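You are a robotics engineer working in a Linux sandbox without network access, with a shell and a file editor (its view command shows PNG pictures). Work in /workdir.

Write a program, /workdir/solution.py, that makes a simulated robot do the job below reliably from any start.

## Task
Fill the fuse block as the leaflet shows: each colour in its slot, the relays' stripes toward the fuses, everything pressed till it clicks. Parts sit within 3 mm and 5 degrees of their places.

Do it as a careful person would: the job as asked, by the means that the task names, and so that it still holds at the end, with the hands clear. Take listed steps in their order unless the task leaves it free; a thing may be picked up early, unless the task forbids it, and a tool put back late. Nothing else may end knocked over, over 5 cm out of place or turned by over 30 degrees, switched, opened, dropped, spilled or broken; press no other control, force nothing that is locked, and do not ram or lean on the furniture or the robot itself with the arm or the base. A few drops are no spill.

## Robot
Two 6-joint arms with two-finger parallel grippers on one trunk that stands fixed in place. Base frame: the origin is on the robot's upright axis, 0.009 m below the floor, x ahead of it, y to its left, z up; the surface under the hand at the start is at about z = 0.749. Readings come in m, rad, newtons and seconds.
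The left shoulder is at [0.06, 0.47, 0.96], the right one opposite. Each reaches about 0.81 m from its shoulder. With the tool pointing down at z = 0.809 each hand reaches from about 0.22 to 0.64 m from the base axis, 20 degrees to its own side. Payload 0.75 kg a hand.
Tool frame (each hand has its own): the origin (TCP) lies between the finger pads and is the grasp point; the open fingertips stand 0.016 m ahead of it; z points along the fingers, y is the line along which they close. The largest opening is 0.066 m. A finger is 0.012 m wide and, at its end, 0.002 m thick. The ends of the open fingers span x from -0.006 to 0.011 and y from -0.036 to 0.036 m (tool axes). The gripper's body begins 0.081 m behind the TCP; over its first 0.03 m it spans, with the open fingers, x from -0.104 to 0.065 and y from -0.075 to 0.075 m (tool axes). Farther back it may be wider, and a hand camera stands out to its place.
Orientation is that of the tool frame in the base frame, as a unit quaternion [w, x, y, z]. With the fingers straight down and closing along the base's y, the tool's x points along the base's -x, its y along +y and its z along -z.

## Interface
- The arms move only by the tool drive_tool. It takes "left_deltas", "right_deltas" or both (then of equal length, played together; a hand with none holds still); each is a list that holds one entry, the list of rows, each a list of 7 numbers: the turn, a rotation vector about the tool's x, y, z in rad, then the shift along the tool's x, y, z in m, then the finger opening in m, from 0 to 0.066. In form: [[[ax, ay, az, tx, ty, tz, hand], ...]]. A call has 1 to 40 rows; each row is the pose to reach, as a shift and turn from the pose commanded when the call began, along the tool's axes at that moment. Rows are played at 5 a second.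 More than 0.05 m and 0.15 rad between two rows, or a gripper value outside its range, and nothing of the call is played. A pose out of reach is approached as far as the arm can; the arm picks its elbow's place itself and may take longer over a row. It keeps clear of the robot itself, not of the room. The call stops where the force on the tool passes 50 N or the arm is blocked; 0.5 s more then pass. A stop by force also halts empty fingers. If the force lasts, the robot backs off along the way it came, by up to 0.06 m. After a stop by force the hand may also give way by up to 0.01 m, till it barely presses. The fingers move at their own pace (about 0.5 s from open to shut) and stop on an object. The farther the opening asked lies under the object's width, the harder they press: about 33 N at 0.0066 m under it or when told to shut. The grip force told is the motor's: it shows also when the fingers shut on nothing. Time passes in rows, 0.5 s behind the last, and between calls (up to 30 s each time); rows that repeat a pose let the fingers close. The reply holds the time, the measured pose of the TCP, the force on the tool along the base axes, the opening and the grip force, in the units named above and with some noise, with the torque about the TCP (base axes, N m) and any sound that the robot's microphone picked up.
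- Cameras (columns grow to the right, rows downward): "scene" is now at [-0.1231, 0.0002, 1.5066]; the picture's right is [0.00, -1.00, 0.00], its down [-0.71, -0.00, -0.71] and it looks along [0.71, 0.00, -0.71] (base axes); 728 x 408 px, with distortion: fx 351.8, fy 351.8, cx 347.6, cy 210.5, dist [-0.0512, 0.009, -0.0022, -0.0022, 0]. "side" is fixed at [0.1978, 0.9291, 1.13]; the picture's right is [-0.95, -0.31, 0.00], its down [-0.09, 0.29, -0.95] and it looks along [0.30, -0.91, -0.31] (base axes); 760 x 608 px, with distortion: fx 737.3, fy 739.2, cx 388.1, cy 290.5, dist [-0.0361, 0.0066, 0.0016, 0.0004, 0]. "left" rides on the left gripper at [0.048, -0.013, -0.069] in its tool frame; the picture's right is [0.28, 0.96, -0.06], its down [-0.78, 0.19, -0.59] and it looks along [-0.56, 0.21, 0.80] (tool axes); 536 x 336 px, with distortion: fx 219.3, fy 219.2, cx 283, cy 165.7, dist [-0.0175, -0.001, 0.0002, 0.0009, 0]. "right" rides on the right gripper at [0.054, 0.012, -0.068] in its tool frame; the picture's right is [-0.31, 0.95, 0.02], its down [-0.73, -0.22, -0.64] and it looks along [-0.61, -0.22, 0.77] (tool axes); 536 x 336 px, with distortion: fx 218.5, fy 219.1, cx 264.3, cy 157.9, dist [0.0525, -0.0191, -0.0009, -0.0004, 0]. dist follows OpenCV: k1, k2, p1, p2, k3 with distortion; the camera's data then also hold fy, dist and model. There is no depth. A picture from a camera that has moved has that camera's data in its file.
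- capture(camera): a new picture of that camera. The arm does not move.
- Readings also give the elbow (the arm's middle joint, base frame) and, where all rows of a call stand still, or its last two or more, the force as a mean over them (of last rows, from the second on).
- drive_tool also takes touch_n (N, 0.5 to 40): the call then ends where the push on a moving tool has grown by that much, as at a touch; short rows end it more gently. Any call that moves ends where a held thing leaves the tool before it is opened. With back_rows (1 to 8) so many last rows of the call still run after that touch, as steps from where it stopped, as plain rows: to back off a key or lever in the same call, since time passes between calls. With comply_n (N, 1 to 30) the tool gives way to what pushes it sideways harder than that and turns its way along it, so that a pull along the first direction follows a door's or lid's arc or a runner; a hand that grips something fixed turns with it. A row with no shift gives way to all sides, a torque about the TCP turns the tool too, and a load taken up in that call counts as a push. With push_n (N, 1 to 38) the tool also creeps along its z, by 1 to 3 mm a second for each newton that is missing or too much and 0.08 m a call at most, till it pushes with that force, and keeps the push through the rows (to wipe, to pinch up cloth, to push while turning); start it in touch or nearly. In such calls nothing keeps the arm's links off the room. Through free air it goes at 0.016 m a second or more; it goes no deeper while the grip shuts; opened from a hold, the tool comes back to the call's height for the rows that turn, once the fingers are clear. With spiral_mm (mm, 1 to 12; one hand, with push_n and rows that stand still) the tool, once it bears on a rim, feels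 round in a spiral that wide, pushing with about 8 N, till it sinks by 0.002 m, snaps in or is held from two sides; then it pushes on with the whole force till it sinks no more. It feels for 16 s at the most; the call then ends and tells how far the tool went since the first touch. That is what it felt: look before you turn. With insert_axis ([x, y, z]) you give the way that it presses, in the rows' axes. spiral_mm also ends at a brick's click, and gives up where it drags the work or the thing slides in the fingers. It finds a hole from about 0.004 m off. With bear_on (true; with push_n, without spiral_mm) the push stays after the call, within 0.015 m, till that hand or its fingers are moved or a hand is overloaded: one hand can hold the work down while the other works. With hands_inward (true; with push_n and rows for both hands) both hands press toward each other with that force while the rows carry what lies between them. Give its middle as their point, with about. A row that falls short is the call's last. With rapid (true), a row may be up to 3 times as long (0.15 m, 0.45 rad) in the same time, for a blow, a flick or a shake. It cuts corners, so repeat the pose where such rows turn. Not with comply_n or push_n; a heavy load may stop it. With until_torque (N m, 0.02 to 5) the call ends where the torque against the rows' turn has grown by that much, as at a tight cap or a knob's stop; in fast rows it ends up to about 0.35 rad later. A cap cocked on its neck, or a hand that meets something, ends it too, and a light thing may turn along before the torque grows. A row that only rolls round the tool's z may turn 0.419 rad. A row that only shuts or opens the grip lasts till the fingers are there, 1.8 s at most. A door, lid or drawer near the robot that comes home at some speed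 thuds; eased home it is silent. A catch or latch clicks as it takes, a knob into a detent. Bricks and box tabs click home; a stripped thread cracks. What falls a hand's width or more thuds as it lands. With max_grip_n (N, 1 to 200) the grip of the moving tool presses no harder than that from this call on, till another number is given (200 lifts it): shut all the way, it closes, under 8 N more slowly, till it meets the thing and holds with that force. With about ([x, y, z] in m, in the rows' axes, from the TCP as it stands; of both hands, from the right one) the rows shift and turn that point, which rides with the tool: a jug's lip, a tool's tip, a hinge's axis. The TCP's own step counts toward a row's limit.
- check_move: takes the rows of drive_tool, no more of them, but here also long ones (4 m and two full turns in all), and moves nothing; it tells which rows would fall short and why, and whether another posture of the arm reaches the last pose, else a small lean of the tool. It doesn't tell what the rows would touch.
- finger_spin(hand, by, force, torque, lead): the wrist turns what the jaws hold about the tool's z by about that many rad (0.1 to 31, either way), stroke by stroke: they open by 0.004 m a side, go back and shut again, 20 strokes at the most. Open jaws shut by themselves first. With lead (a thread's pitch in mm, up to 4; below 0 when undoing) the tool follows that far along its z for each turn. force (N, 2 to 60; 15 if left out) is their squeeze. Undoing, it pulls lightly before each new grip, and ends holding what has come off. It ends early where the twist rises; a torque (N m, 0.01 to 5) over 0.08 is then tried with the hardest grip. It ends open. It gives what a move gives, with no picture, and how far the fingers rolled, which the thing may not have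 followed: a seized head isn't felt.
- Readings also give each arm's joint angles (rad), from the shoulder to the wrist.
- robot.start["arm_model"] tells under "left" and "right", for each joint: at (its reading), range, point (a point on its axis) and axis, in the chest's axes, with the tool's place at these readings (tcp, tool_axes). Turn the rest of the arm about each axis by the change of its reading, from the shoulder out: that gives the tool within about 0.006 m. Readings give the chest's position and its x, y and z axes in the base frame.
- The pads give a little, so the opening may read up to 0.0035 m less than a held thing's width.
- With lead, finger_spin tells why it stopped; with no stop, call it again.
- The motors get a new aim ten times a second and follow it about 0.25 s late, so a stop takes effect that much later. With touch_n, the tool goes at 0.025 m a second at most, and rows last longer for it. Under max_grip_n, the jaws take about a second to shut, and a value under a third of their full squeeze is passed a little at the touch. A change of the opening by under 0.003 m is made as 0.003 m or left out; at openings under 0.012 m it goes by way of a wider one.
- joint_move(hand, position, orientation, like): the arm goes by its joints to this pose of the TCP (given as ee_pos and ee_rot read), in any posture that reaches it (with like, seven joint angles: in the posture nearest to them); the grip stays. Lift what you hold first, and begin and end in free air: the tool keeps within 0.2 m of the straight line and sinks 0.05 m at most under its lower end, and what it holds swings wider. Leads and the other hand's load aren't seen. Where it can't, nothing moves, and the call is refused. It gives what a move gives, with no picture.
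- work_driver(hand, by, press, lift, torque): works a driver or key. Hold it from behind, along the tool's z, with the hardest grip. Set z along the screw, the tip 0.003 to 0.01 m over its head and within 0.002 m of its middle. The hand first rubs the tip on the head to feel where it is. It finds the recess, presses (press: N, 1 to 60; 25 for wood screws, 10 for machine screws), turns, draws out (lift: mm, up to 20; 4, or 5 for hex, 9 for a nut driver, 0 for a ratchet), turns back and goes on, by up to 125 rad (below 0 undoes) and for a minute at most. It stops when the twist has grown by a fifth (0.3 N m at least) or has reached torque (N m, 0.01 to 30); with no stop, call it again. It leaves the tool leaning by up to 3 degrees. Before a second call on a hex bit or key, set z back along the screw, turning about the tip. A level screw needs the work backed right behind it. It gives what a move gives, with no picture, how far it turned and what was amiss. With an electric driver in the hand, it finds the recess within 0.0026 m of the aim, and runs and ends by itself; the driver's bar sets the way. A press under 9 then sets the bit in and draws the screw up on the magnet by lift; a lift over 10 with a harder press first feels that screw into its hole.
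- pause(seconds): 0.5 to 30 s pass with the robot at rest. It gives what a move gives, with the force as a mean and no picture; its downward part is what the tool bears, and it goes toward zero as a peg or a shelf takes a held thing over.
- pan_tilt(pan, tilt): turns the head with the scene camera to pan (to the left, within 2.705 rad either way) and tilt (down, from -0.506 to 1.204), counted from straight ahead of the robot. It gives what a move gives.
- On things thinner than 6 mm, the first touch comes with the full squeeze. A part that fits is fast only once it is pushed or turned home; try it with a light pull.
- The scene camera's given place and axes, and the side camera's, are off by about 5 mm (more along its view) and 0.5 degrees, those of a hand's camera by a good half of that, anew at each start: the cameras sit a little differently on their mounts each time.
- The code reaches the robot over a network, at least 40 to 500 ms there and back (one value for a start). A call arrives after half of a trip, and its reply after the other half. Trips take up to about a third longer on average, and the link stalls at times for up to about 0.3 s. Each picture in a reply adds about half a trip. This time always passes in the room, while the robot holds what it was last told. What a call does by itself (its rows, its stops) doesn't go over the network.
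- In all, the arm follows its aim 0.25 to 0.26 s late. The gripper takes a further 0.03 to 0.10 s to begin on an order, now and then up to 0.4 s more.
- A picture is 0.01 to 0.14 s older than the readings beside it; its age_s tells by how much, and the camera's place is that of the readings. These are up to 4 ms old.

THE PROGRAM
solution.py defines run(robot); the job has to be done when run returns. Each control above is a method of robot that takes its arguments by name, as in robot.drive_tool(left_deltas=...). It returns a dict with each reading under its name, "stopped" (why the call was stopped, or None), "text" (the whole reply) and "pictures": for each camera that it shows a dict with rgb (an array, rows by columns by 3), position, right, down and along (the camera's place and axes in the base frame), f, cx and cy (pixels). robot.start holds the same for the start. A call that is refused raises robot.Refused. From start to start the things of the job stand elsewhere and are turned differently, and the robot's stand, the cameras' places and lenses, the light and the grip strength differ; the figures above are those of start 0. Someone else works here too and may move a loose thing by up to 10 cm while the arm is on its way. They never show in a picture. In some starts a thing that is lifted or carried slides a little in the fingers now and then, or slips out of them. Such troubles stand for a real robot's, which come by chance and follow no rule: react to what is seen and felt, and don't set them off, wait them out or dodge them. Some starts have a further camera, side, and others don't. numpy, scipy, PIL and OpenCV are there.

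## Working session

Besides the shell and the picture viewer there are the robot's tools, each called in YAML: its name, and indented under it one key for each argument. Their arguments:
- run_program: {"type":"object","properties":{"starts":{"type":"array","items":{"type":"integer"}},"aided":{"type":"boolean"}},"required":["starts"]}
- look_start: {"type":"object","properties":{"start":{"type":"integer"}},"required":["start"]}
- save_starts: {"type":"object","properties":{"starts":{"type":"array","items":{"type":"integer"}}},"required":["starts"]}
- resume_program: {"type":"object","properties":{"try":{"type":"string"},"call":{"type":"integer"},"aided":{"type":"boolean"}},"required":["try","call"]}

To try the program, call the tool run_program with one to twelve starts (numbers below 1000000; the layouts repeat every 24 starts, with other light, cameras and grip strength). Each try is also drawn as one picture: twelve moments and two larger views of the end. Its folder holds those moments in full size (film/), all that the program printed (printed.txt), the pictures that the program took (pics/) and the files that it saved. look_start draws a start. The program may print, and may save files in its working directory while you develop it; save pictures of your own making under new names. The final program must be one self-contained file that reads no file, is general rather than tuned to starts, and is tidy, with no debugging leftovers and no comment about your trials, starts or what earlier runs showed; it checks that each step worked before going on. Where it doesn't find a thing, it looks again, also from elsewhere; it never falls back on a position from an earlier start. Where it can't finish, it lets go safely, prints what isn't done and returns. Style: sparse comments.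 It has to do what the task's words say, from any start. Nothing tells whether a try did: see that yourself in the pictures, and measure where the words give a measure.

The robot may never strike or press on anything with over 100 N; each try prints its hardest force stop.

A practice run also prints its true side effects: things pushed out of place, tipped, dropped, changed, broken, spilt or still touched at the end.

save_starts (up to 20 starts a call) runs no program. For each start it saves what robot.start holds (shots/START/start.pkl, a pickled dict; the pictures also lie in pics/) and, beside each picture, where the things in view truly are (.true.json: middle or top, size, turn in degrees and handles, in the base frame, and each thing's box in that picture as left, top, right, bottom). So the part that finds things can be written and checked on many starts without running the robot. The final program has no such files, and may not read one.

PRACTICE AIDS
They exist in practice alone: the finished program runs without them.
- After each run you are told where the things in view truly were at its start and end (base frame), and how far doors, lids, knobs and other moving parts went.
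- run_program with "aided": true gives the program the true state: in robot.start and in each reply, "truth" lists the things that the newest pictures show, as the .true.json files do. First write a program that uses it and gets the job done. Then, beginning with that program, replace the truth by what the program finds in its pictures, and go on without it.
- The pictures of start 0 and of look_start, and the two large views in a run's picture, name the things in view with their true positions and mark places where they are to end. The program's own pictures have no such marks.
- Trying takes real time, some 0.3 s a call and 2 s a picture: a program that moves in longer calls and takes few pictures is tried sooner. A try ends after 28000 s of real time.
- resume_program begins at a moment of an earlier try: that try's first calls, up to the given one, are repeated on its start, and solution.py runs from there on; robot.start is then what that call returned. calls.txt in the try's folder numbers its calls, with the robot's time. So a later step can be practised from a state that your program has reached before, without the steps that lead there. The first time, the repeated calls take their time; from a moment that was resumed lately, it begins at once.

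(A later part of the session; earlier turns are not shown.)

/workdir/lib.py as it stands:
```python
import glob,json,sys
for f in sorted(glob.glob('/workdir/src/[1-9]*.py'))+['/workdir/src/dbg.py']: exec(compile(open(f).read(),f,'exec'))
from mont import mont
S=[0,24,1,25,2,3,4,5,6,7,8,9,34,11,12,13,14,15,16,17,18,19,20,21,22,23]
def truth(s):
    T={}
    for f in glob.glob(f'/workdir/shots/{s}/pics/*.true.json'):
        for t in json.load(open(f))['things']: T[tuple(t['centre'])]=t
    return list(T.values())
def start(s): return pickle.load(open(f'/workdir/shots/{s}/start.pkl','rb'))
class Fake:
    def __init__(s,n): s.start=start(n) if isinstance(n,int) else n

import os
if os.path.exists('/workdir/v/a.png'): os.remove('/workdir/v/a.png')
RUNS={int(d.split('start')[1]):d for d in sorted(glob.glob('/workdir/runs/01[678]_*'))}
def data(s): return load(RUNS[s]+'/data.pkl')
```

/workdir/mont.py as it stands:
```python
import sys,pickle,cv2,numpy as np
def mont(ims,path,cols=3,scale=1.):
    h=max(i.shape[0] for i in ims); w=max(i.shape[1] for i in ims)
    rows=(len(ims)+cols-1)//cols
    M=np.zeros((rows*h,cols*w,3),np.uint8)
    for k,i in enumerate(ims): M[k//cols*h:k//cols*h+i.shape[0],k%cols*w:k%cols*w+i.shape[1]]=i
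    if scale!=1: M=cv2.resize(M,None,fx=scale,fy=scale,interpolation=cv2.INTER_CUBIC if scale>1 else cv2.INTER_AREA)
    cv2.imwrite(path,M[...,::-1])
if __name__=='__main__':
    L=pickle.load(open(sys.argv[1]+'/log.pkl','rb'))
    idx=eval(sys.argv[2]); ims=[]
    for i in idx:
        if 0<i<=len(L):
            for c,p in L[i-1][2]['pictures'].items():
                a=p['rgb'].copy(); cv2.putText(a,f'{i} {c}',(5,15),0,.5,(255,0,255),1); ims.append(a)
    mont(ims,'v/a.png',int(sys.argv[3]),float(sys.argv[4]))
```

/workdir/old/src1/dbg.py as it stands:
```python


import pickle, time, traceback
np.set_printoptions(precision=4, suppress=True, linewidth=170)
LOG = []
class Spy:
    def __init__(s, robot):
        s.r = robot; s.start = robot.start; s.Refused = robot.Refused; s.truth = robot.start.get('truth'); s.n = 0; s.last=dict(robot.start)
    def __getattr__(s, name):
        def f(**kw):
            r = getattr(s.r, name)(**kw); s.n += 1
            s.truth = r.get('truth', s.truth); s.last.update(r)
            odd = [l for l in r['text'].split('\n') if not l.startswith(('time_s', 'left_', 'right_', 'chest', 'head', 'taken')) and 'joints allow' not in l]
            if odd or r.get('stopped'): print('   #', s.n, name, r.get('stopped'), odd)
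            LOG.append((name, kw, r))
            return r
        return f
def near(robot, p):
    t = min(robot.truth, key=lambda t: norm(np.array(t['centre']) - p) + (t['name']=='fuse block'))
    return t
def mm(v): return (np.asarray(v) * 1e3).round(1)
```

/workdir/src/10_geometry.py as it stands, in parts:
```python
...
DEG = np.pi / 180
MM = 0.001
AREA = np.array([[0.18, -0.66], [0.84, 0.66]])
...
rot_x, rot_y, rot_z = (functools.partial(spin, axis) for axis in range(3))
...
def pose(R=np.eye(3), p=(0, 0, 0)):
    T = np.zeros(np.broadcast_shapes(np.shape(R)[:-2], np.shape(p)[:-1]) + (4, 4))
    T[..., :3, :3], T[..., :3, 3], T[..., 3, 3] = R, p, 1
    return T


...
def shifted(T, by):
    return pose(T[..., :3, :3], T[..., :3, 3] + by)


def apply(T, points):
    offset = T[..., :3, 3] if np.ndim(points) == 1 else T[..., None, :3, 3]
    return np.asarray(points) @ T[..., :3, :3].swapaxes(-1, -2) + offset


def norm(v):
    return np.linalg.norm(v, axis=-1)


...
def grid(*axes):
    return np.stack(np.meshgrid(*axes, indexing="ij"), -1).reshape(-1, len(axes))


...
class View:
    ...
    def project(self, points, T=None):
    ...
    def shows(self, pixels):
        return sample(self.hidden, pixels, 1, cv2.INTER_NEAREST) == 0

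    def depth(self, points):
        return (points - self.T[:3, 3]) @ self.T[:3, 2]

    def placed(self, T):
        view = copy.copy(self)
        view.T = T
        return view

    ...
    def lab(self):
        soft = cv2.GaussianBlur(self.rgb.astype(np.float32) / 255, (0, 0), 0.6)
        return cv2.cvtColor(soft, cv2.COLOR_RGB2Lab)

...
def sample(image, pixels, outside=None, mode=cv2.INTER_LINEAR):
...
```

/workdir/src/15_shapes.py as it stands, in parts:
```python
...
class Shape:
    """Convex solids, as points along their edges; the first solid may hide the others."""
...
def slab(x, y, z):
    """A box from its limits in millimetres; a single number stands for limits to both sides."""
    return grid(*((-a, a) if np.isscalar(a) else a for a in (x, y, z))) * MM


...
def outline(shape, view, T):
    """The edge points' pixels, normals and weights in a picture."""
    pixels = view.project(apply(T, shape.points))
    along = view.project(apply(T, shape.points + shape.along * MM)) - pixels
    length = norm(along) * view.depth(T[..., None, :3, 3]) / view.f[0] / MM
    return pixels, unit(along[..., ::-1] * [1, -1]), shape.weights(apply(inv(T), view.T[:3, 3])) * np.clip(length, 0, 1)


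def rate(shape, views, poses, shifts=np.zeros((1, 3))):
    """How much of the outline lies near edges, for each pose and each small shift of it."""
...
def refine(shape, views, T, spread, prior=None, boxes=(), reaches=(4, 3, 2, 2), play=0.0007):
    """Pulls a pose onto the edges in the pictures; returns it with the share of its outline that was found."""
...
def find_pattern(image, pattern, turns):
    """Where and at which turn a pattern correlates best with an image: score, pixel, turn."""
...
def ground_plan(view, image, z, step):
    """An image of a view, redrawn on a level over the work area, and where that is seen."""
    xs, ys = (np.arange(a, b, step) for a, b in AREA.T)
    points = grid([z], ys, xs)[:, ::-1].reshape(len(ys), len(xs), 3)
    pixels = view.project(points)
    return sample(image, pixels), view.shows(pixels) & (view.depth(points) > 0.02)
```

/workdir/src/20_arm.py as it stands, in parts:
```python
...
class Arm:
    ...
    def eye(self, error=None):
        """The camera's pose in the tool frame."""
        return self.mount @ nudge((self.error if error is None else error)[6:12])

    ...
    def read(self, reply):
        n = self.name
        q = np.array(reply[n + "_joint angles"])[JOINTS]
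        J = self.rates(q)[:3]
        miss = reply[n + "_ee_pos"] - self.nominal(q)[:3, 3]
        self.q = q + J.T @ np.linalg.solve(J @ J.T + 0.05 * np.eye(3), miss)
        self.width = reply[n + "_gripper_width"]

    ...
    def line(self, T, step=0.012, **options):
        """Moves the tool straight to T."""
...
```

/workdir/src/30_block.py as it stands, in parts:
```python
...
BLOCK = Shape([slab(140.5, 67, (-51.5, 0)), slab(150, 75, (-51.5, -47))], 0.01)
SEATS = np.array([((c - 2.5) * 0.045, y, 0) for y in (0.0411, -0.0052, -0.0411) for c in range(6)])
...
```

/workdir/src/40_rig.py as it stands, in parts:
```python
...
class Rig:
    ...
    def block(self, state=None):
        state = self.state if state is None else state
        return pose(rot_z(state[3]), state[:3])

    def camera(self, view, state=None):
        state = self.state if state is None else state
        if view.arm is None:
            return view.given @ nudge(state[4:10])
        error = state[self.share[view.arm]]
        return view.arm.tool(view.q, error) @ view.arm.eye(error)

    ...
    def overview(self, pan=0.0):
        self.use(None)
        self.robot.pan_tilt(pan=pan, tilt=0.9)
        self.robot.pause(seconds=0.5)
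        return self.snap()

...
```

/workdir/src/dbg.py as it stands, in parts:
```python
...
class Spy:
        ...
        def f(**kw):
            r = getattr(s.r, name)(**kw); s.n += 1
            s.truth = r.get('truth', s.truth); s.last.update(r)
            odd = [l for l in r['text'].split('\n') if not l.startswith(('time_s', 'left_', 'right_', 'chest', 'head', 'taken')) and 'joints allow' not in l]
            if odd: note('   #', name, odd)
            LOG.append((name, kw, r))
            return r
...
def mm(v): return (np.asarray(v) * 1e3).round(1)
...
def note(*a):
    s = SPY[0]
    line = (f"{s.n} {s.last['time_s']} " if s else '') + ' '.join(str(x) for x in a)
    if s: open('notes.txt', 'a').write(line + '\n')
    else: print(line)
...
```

View /workdir/v/a.png

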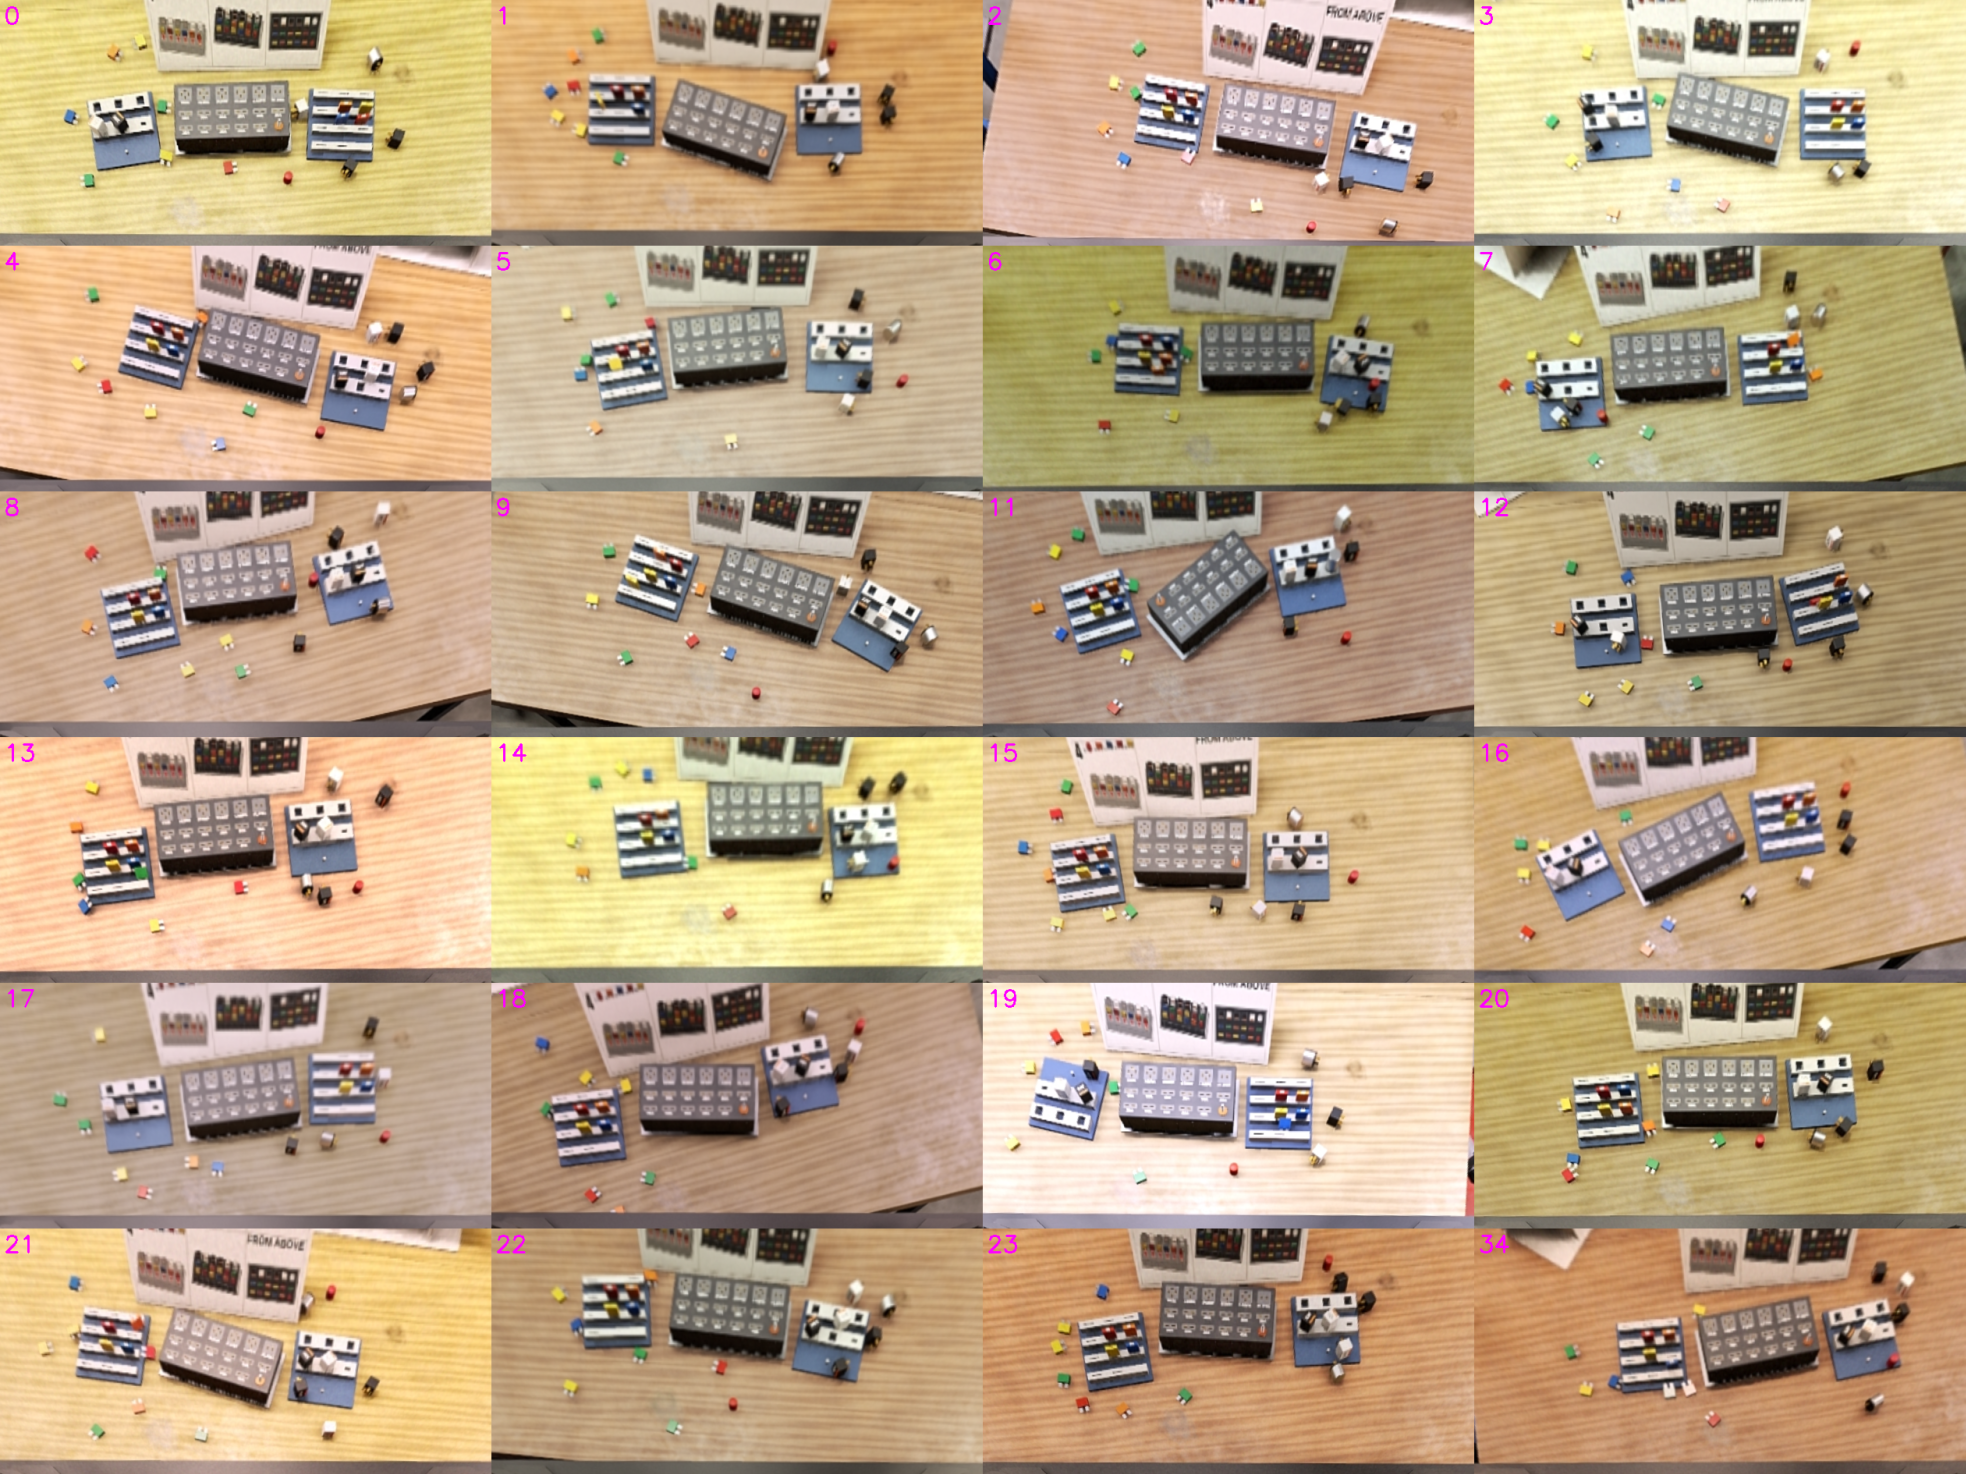

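```bash
cd /workdir && cat > t1.py <<'E'
exec(open('lib.py').read())
for a,b in ((0,24),(1,25)):
    A=sorted((t['name'][:5],*t['centre'],t['yaw']) for t in truth(a)); B=sorted((t['name'][:5],*t['centre'],t['yaw']) for t in truth(b))
    for x,y in list(zip(A,B))[::4]: print(x,y)
ims=[]
for s in (15,16):
    D=data(s); rig=D['rig']
    for side in (1,-1):
        vs=[v.placed(rig.camera(v)) for v in D['survey'] if v.arm.side==-side]
        v=D['scene']; b,_=ground_plan(v,v.lab[...,2].copy(),rig.table+.004,.002)
        m=cv2.morphologyEx((b<-12).astype(np.uint8),cv2.MORPH_CLOSE,np.ones((25,25)))
        n,l,st,ce=cv2.connectedComponentsWithStats(m)
        i=[i for i in np.argsort(-st[:,4])[1:3] if (ce[i,1]*.002+AREA[0,1])*side>0][0]
        c,wh,ang=cv2.minAreaRect(np.argwhere(l==i)[:,::-1].astype(np.float32))
        for z in (.004,.022):
            T=pose(rot_z((ang if ang<45 else ang-90)*DEG-np.pi/2),[*(AREA[0]+np.array(c)*.002),rig.table+z])
            P=apply(T,grid([0],np.arange(110,-110,-.5),np.arange(-110,110,.5))[:,::-1]*MM).reshape(440,440,3)
            st_=np.array([np.where(v.shows(v.project(P))[...,None],sample(v.rgb,v.project(P)),np.nan) for v in vs])
            ims.append(np.nan_to_num(np.nanmedian(st_,0)).astype(np.uint8))
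mont(ims,'v/a.png',4,1.)
E
python t1.py 2>&1 | tail
```

```text
('blade', 0.351, 0.414, 0.753, 6.0) ('blade', 0.351, 0.414, 0.753, 6.0)
('blade', 0.515, 0.453, 0.753, 159.0) ('blade', 0.515, 0.453, 0.753, 159.0)
('blade', 0.709, 0.283, 0.753, 21.0) ('blade', 0.709, 0.283, 0.753, 21.0)
('cube ', 0.478, 0.318, 0.777, 45.0) ('cube ', 0.478, 0.318, 0.777, 45.0)
('blade', 0.407, 0.294, 0.737, 160.0) ('blade', 0.407, 0.294, 0.737, 160.0)
('blade', 0.556, 0.293, 0.76, -91.0) ('blade', 0.556, 0.293, 0.76, -91.0)
('blade', 0.73, 0.351, 0.737, -156.0) ('blade', 0.73, 0.351, 0.737, -156.0)
('cube ', 0.564, -0.387, 0.747, 154.0) ('cube ', 0.564, -0.387, 0.747, 154.0)
```

View /workdir/v/a.png

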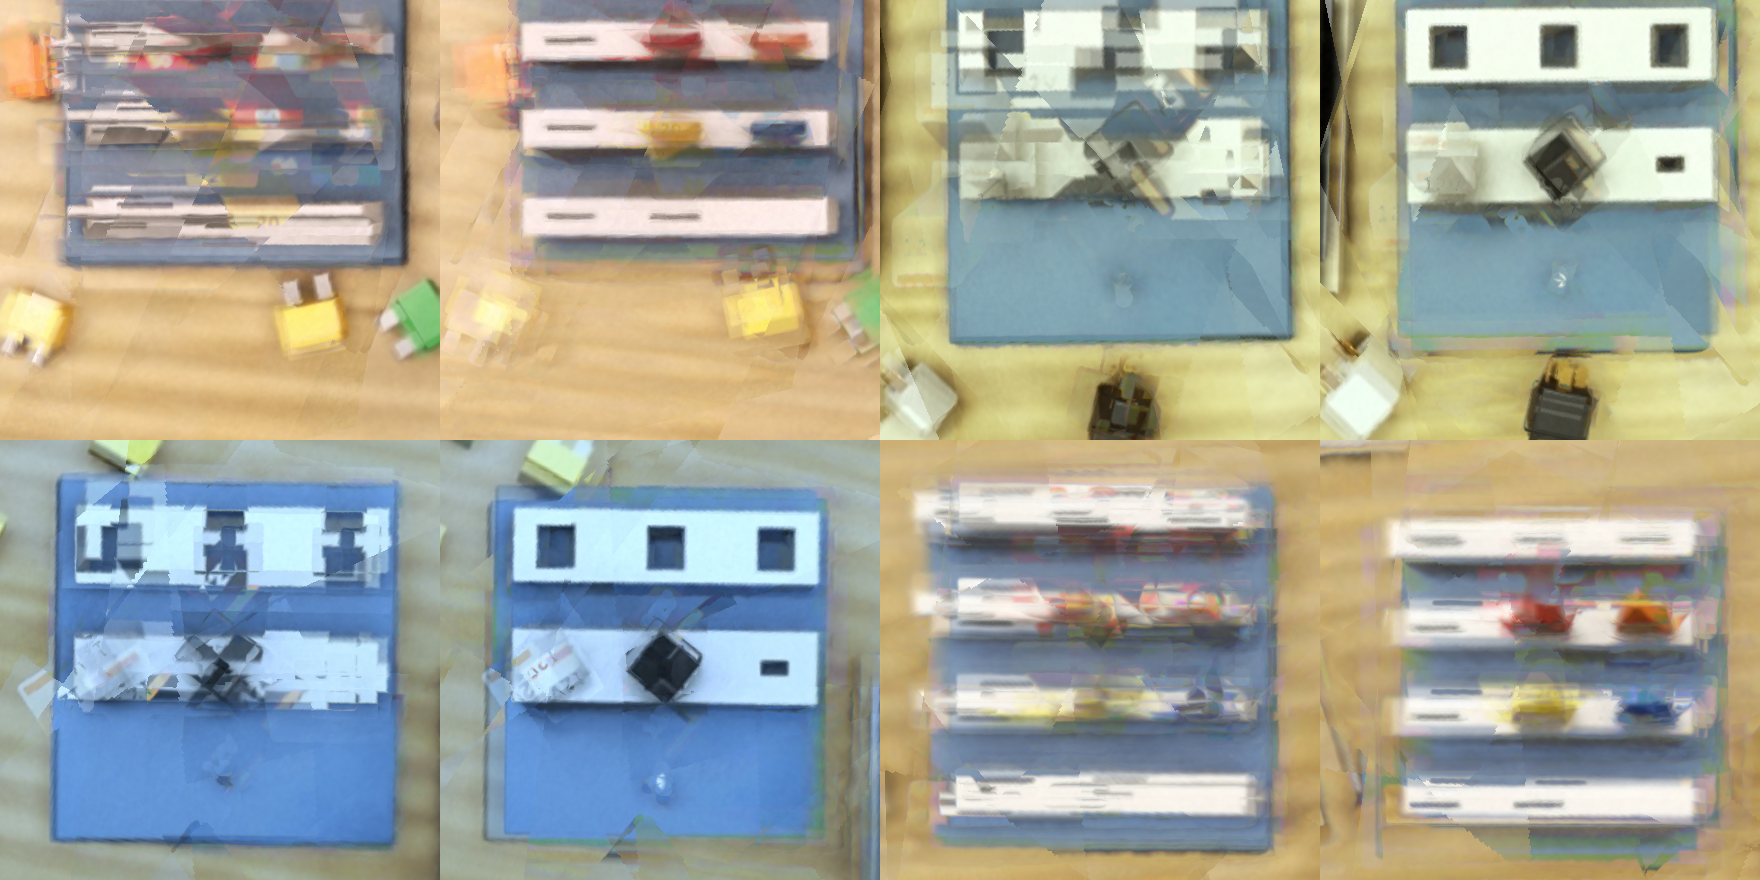

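```bash
cd /workdir && cat > src/50_trays.py <<'E'


# ---------------------------------------------------------------- the trays

PLATE = slab(85, 90, (0, 4))
TRAYS = [Shape([PLATE] + [slab(77, (y - 9.5, y + 9.5), (4, 22)) for y in (-66, -22, 22, 66)], 0.01),
         Shape([PLATE, slab(77, (41, 79), (4, 22)), slab(77, 19, (4, 22)), slab(3, (-63, -57), (4, 16))], 0.01)]


def find_trays(rig, overview, views=()):
    """The two blue trays: found by colour in an overview, then fitted to the edges in all views."""
    step = 0.002
    plan, seen = ground_plan(overview, overview.lab[..., 2].copy(), rig.table + 0.004, step)
    grey = np.median(sample(overview.lab[..., 2].copy(), overview.project(apply(rig.block(), SEATS - [0.022, 0, 0]))))
    blue = cv2.morphologyEx(((plan < grey - 11) & seen).astype(np.uint8), cv2.MORPH_OPEN, np.ones((2, 2)))
    blue = cv2.morphologyEx(blue, cv2.MORPH_CLOSE, cv2.getStructuringElement(cv2.MORPH_ELLIPSE, (35, 35))).astype(np.float32)
    trays = []
    for _ in TRAYS:
        score, pixel, turn = find_pattern(blue, np.ones((84, 84), np.float32), np.arange(0, 90, 5) * DEG)
        if score < 1500:
            break
        cv2.circle(blue, pixel, 75, 0, -1)
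        centre = np.r_[AREA[0] + np.array(pixel) * step, rig.table]
        shown = sorted(views, key=lambda view: -view.shows(view.project(centre + TRAYS[0].points)).mean())[:5] + [overview]
        poses = pose(rot_z(np.arange(0, 360, 2) * DEG), centre)
        shifts = grid(np.arange(-30, 31, 3), np.arange(-30, 31, 3), [0]) * MM
        fits = []
        for shape in TRAYS:
            i, j = divmod(rate(shape, shown, poses, shifts).argmax(), len(shifts))
            fits.append((shape, *refine(shape, shown, shifted(poses[i], shifts[j]), [0.01, 0.01, 0.001, 1e-4, 1e-4, 0.1],
                                        boxes=BLOCK.boxes(rig.block()))))
        note("tray", score, [round(f[2], 2) for f in fits], mm(max(fits, key=lambda fit: fit[2])[1][:3, 3] - centre))
        trays.append(max(fits, key=lambda fit: fit[2])[:2])
    return trays
E
cat >> lib.py <<'E'
def prep(s):
    D=data(s); rig=D['rig']
    for v in D['cal']+D['leaf']+D['survey']+[v for t,vs in D['close'] for v in vs]+[D['scene'],D['scene2']]: v.T=rig.camera(v)
    return D,rig
def draw(a,shape,v,T,f=lambda u:u,col=(255,0,255)):
    u,n,w=outline(shape,v,T)
    for p in f(u[w>.1]): cv2.circle(a,tuple(np.round(p*8).astype(int).tolist()),6,col,-1,cv2.LINE_AA,3)
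def crop(v,p,fits=(),size=160,half=.032,text=''):
    u=v.project(p); k=size/2/(v.f[0]*half/max(.02,v.depth(p)))
    a=cv2.warpAffine(v.rgb,np.c_[np.eye(2)*k,size/2-u*k],(size,size),flags=cv2.INTER_CUBIC)
    for sh,T in fits: draw(a,sh,v,T,lambda x:(x-u)*k+size/2)
    cv2.putText(a,text,(2,12),0,.42,(0,0,0),3);cv2.putText(a,text,(2,12),0,.42,(255,255,255),1); return a
def pmap(f,xs):
    import multiprocessing as mp
    with mp.get_context('fork').Pool(2) as p: return p.map(f,xs,1)
cv2.setNumThreads(0)
E
sed -i '1i import os; os.environ["OPENBLAS_NUM_THREADS"]="1"' lib.py
cat > t1.py <<'E'
exec(open('lib.py').read())
def one(s):
    D,rig=prep(s); t0=time.time(); tr=find_trays(rig,D['scene'],D['survey']); out=[]
    for sh,T in tr:
        vs=[v for v in D['survey']+D['cal'] if v.shows(v.project(apply(T,sh.points))).mean()>.45 and norm(v.T[:3,3]-T[:3,3])<.33 and v.arm.side*T[1,3]<0]
        d=np.array([refine(sh,[v],T,[.01,.01,1e-4,1e-4,1e-4,.02],play=1e-5,reaches=(6,4,3,2))[0][:2,3]-T[:2,3] for v in vs])
        print(s,TRAYS.index(sh),T[:3,3],round(time.time()-t0,1),mm(norm(d)))
        out.append(crop(D['scene'],T[:3,3],[(sh,T)],200,.13,str(s)))
    return out
mont(sum(pmap(one,sorted(RUNS)),[]),'v/a.png',8)
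E
python t1.py 2>&1 | cut -c1-150
```

```text
tray 5613.0 [np.float64(0.76), np.float64(0.6)] [ 3.4 -2.9  1.6]
tray 4854.875 [np.float64(0.47), np.float64(0.66)] [ 0.4 -1.4 -0.8]
0 0 [ 0.4974 -0.2409  0.7488] 7.8 [0.3 0.6 1.5]
0 1 [0.4804 0.3186 0.7465] 7.9 [0.5 0.9 2.4 1.  0.4 1.9]
tray 5813.09375 [np.float64(0.76), np.float64(0.55)] [ 6.7 -2.6  0.7]
tray 5276.75 [np.float64(0.55), np.float64(0.62)] [-1.5 -1.3  1.2]
2 0 [0.5427 0.1634 0.747 ] 7.7 [0.9 1.6]
2 1 [ 0.4465 -0.3753  0.7475] 7.8 [1.4 1.3 0.8 1. ]
tray 3260.000244140625 [np.float64(0.8), np.float64(0.62)] [15.9 -6.6  0.8]
tray 2834.0 [np.float64(0.54), np.float64(0.63)] [-1.8 -1.1 -0.4]
4 0 [0.5579 0.2274 0.7475] 7.8 [1.3 0.4 0.5 1.1 1.3]
4 1 [ 0.4482 -0.2931  0.7464] 7.8 [0.6 0.9 0.3 1.  0.8 1.1]
tray 2245.0 [np.float64(0.49), np.float64(0.66)] [-5.  -4.1  0. ]
6 1 [ 0.519  -0.3421  0.7349] 4.7 [1.  0.3 0.6 0.9 0.4 0.1 1.8]
tray 5858.65625 [np.float64(0.8), np.float64(0.63)] [ 4.6 -1.1  1.7]
tray 4701.875 [np.float64(0.56), np.float64(0.69)] [ 0.2 -1.6 -0.4]
8 0 [0.4866 0.2629 0.7384] 8.2 [0.3 0.2 0.4 0.6 0.9 1.6]
8 1 [ 0.5742 -0.2856  0.7363] 8.2 [1.4 0.4 1.4 0.6]
tray 4333.125 [np.float64(0.75), np.float64(0.5)] [ 3.5 -1.8  1.3]
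tray 3209.484130859375 [np.float64(0.51), np.float64(0.6)] [2.2 0.6 1.9]
11 0 [0.5075 0.3322 0.7481] 8.3 [0.3 0.1 0.5 0.2 1.1]
11 1 [ 0.5942 -0.2074  0.7487] 8.4 [0.2 0.3 0.7 1.2]
tray 3808.5712890625 [np.float64(0.72), np.float64(0.55)] [13.6 -1.5  0.8]
tray 3230.374755859375 [np.float64(0.53), np.float64(0.7)] [-0.3 -1.8  1.7]
13 0 [0.4856 0.3125 0.7395] 8.0 [1.3 1.1 0.2 0.7 0.6 0.6]
13 1 [ 0.5537 -0.2098  0.7404] 8.0 [0.2 0.7 0.8 0.4]
tray 5675.4375 [np.float64(0.78), np.float64(0.61)] [ 2.9 -0.7  0.9]
tray 3589.0 [np.float64(0.47), np.float64(0.64)] [ 2.2 -2.1  2.1]
15 0 [0.4749 0.3553 0.7423] 7.6 [0.3 0.4 1.2 0.2 0.8]
15 1 [ 0.4862 -0.1881  0.7436] 7.6 [0.6 0.6 1.1 1.7]
tray 3514.0 [np.float64(0.48), np.float64(0.68)] [20.3  1.2  0. ]
tray 3058.0 [np.float64(0.73), np.float64(0.51)] [13.9 -0.6  0.6]
17 1 [0.4803 0.2832 0.7378] 7.6 [1.1 0.6 1.7 1.3 0.7 0.8]
17 0 [ 0.5519 -0.2466  0.7383] 7.7 [1.2 0.8 0.5 1. ]
tray 6671.09375 [np.float64(0.53), np.float64(0.67)] [-1.3 -1.   0.5]
tray 5691.5 [np.float64(0.79), np.float64(0.65)] [ 2.9 -0.4  1.6]
19 1 [0.5167 0.419  0.7307] 8.5 [1.3 0.8 1.3 1.3 3.3]
19 0 [ 0.4849 -0.1244  0.7318] 8.5 [1.1 0.1 2.2]
tray 5903.8212890625 [np.float64(0.77), np.float64(0.58)] [ 3.3 -4.9  1. ]
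tray 5182.84326171875 [np.float64(0.48), np.float64(0.68)] [ 3.3 -3.5 -0.5]
21 0 [0.5133 0.3391 0.7342] 8.0 [0.6 0.4 0.6 0.2 1.5 1. ]
21 1 [ 0.4573 -0.2075  0.7328] 8.1 [1.7 1.1 1.1 1.2 1.1 3.4]
tray 3732.999755859375 [np.float64(0.75), np.float64(0.62)] [ 0.4 -1.8  1.2]
tray 2902.71875 [np.float64(0.55), np.float64(0.67)] [-0.7 -0.9  1.9]
23 0 [0.4944 0.2942 0.7467] 8.3 [1.2 0.3 1.5 0.2 0.4 0.6]
23 1 [ 0.5533 -0.2509  0.7474] 8.4 [0.1 0.2 1.6 1.2 0.2]
```

View /workdir/v/a.png

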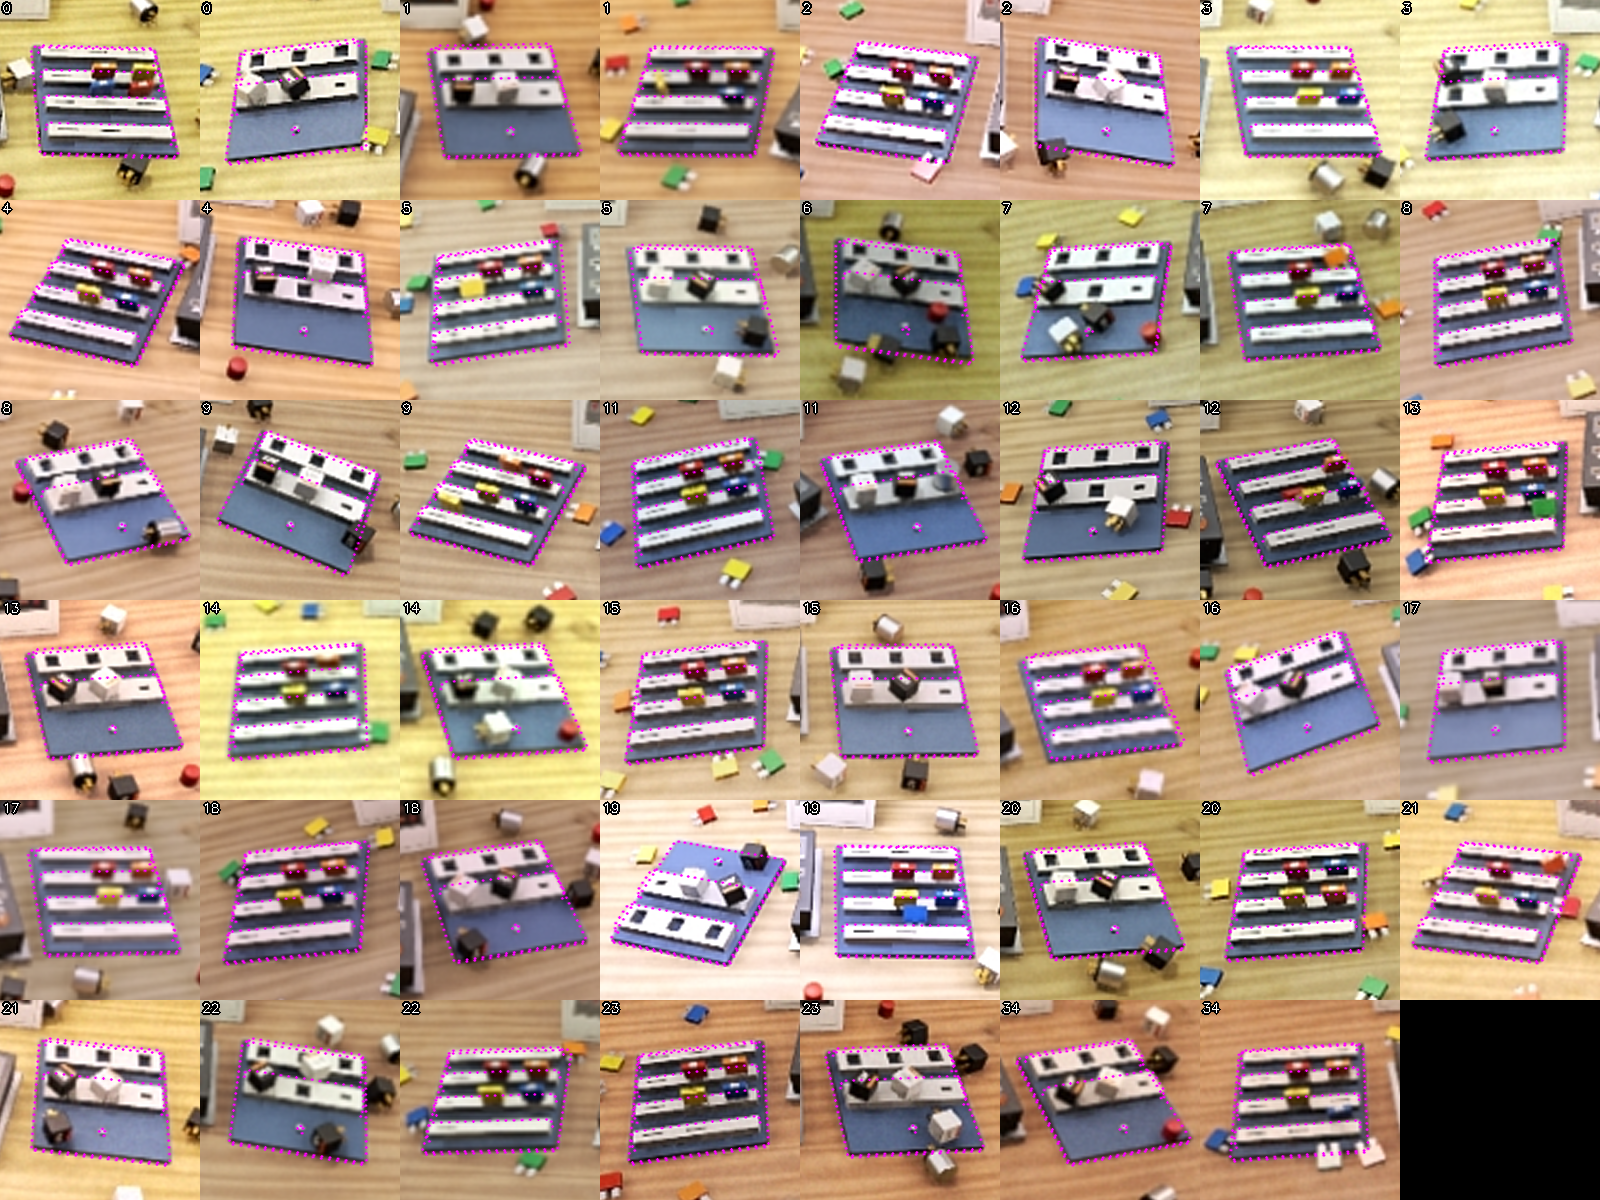

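```bash
cd /workdir && sed -i 's/def pmap(f,xs):/sys.stdout.reconfigure(line_buffering=True)\ndef pmap(f,xs):/' lib.py && cat > t1.py <<'E'
exec(open('lib.py').read())
def one(s):
    D,rig=prep(s); out=[]; grey={}
    P=apply(rig.block(),grid((-90,-45,0,45,90),(-60,-50,-40,-25,-5,10,40,60),[0])*MM)
    for arm in rig.arms+[None]:
        g=[np.median(sample(v.rgb,v.project(P))[v.shows(v.project(P))],0) for v in D['cal']+[D['scene']] if v.arm is arm]
        grey[arm]=np.median(g,0)
    print(s,*grey.values())
    for t,vs in D['close']:
        p=np.array(t['centre'])
        for v in vs:
            g=grey[v.arm]; f=lambda P:cv2.cvtColor((sample(v.rgb,v.project(P))/g*g.mean()/255).astype(np.float32)[None],cv2.COLOR_RGB2HSV)[0]
            out.append((t['name'],np.median(f(p+grid((-2,0,2),(-2,0,2),[3])*MM),0),g.mean()))
    for v in D['survey']:
        g=grey[v.arm]; x=v.rgb[v.hidden==0][::3001]
        for h in cv2.cvtColor((x/g*g.mean()/255).astype(np.float32)[None],cv2.COLOR_RGB2HSV)[0][::4]: out.append(('bg',h,g.mean()))
    return out
R=sum(pmap(one,sorted(RUNS)),[])
A=np.full((520,1480,3),128,np.uint8);B=A.copy()
for n,h,g in R:
    if n in('bg','blade fuse'):
        c=cv2.cvtColor(h.astype(np.float32)[None,None],cv2.COLOR_HSV2RGB)[0,0]*255
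        cv2.circle(B if n=='bg' else A,(int((h[0]+40)%360*4),int(510-h[1]*500)),3,c.tolist(),-1)
for a in A,B:
    for h in range(-40,320,20): cv2.putText(a,str(h),((h+40)*4,15),0,.4,(0,0,0)); cv2.line(a,((h+40)*4,0),((h+40)*4,520),(110,110,110))
    for s in range(10): cv2.line(a,(0,510-s*50),(1480,510-s*50),(110,110,110))
mont([A,B],'v/a.png',1)
E
python t1.py 2>&1 | cut -c1-150
```

```text
0 [122.75 116.   114.5 ] [141.5 144.5 143.5] [140.  135.  126.5]
1 [110. 102.  97.] [118.75 113.5  104.5 ] [127.5 116.5 110.5]
2 [159.   148.75 149.  ] [140.5 154.  167. ] [207.  189.5 198. ]
3 [144.5 132.5 130. ] [169.5 156.5 167. ] [153.5 155.  152. ]
4 [117.5 105.5 102.5] [131.5 127.  123.5] [132.5 118.5 124.5]
5 [138.75 145.   147.  ] [126.25 140.   132.75] [143. 145. 137.]
6 [122.   123.75 113.5 ] [121.25 116.75 124.  ] [80.5 82.5 79. ]
7 [112.5 110.  101.5] [151.5 147.  130.5] [116.5 117.  113. ]
9 [96.5  98.   88.25] [133.5  128.75 117.75] [118.5 116.  112.5]
8 [141.25 150.5  152.  ] [159.5 171.  163. ] [143. 129. 133.]
11 [102.5 100.5 107.5] [130.5 120.  118.5] [102. 102. 107.]
12 [79.5 82.5 90. ] [121.75 125.25 121.5 ] [99.5 99.5 99.5]
13 [124.5 120.  124. ] [118.25 112.5  115.5 ] [126.  111.  108.5]
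14 [137.25 130.25 125.5 ] [143.   138.75 138.  ] [127. 131. 118.]
15 [157.5  142.25 134.  ] [161.25 166.75 146.75] [146.5 132.  129. ]
16 [101.5  125.25 155.25] [149.25 147.5  142.25] [140.  130.  139.5]
17 [151.25 134.25 133.25] [171.  153.5 144. ] [142.  127.5 131.5]
18 [119.75 113.25 110.5 ] [133.   125.   132.25] [107.5  95.   99. ]
19 [148.   148.5  160.75] [148.  159.5 163. ] [176.  168.5 190.5]
20 [125.75 120.   124.  ] [150.  145.5 138. ] [130. 125. 117.]
21 [154.5 132.5 134. ] [190.5  168.5  157.75] [182.  157.  149.5]
22 [128.5  120.5  110.75] [127.  116.5 106. ] [99. 95. 89.]
23 [117.  118.5 124. ] [135.   120.75 113.5 ] [92.5 82.  82. ]
34 [101.5  96.5  97.5] [116.5  111.25 103.  ] [113.5  95.   88. ]
```

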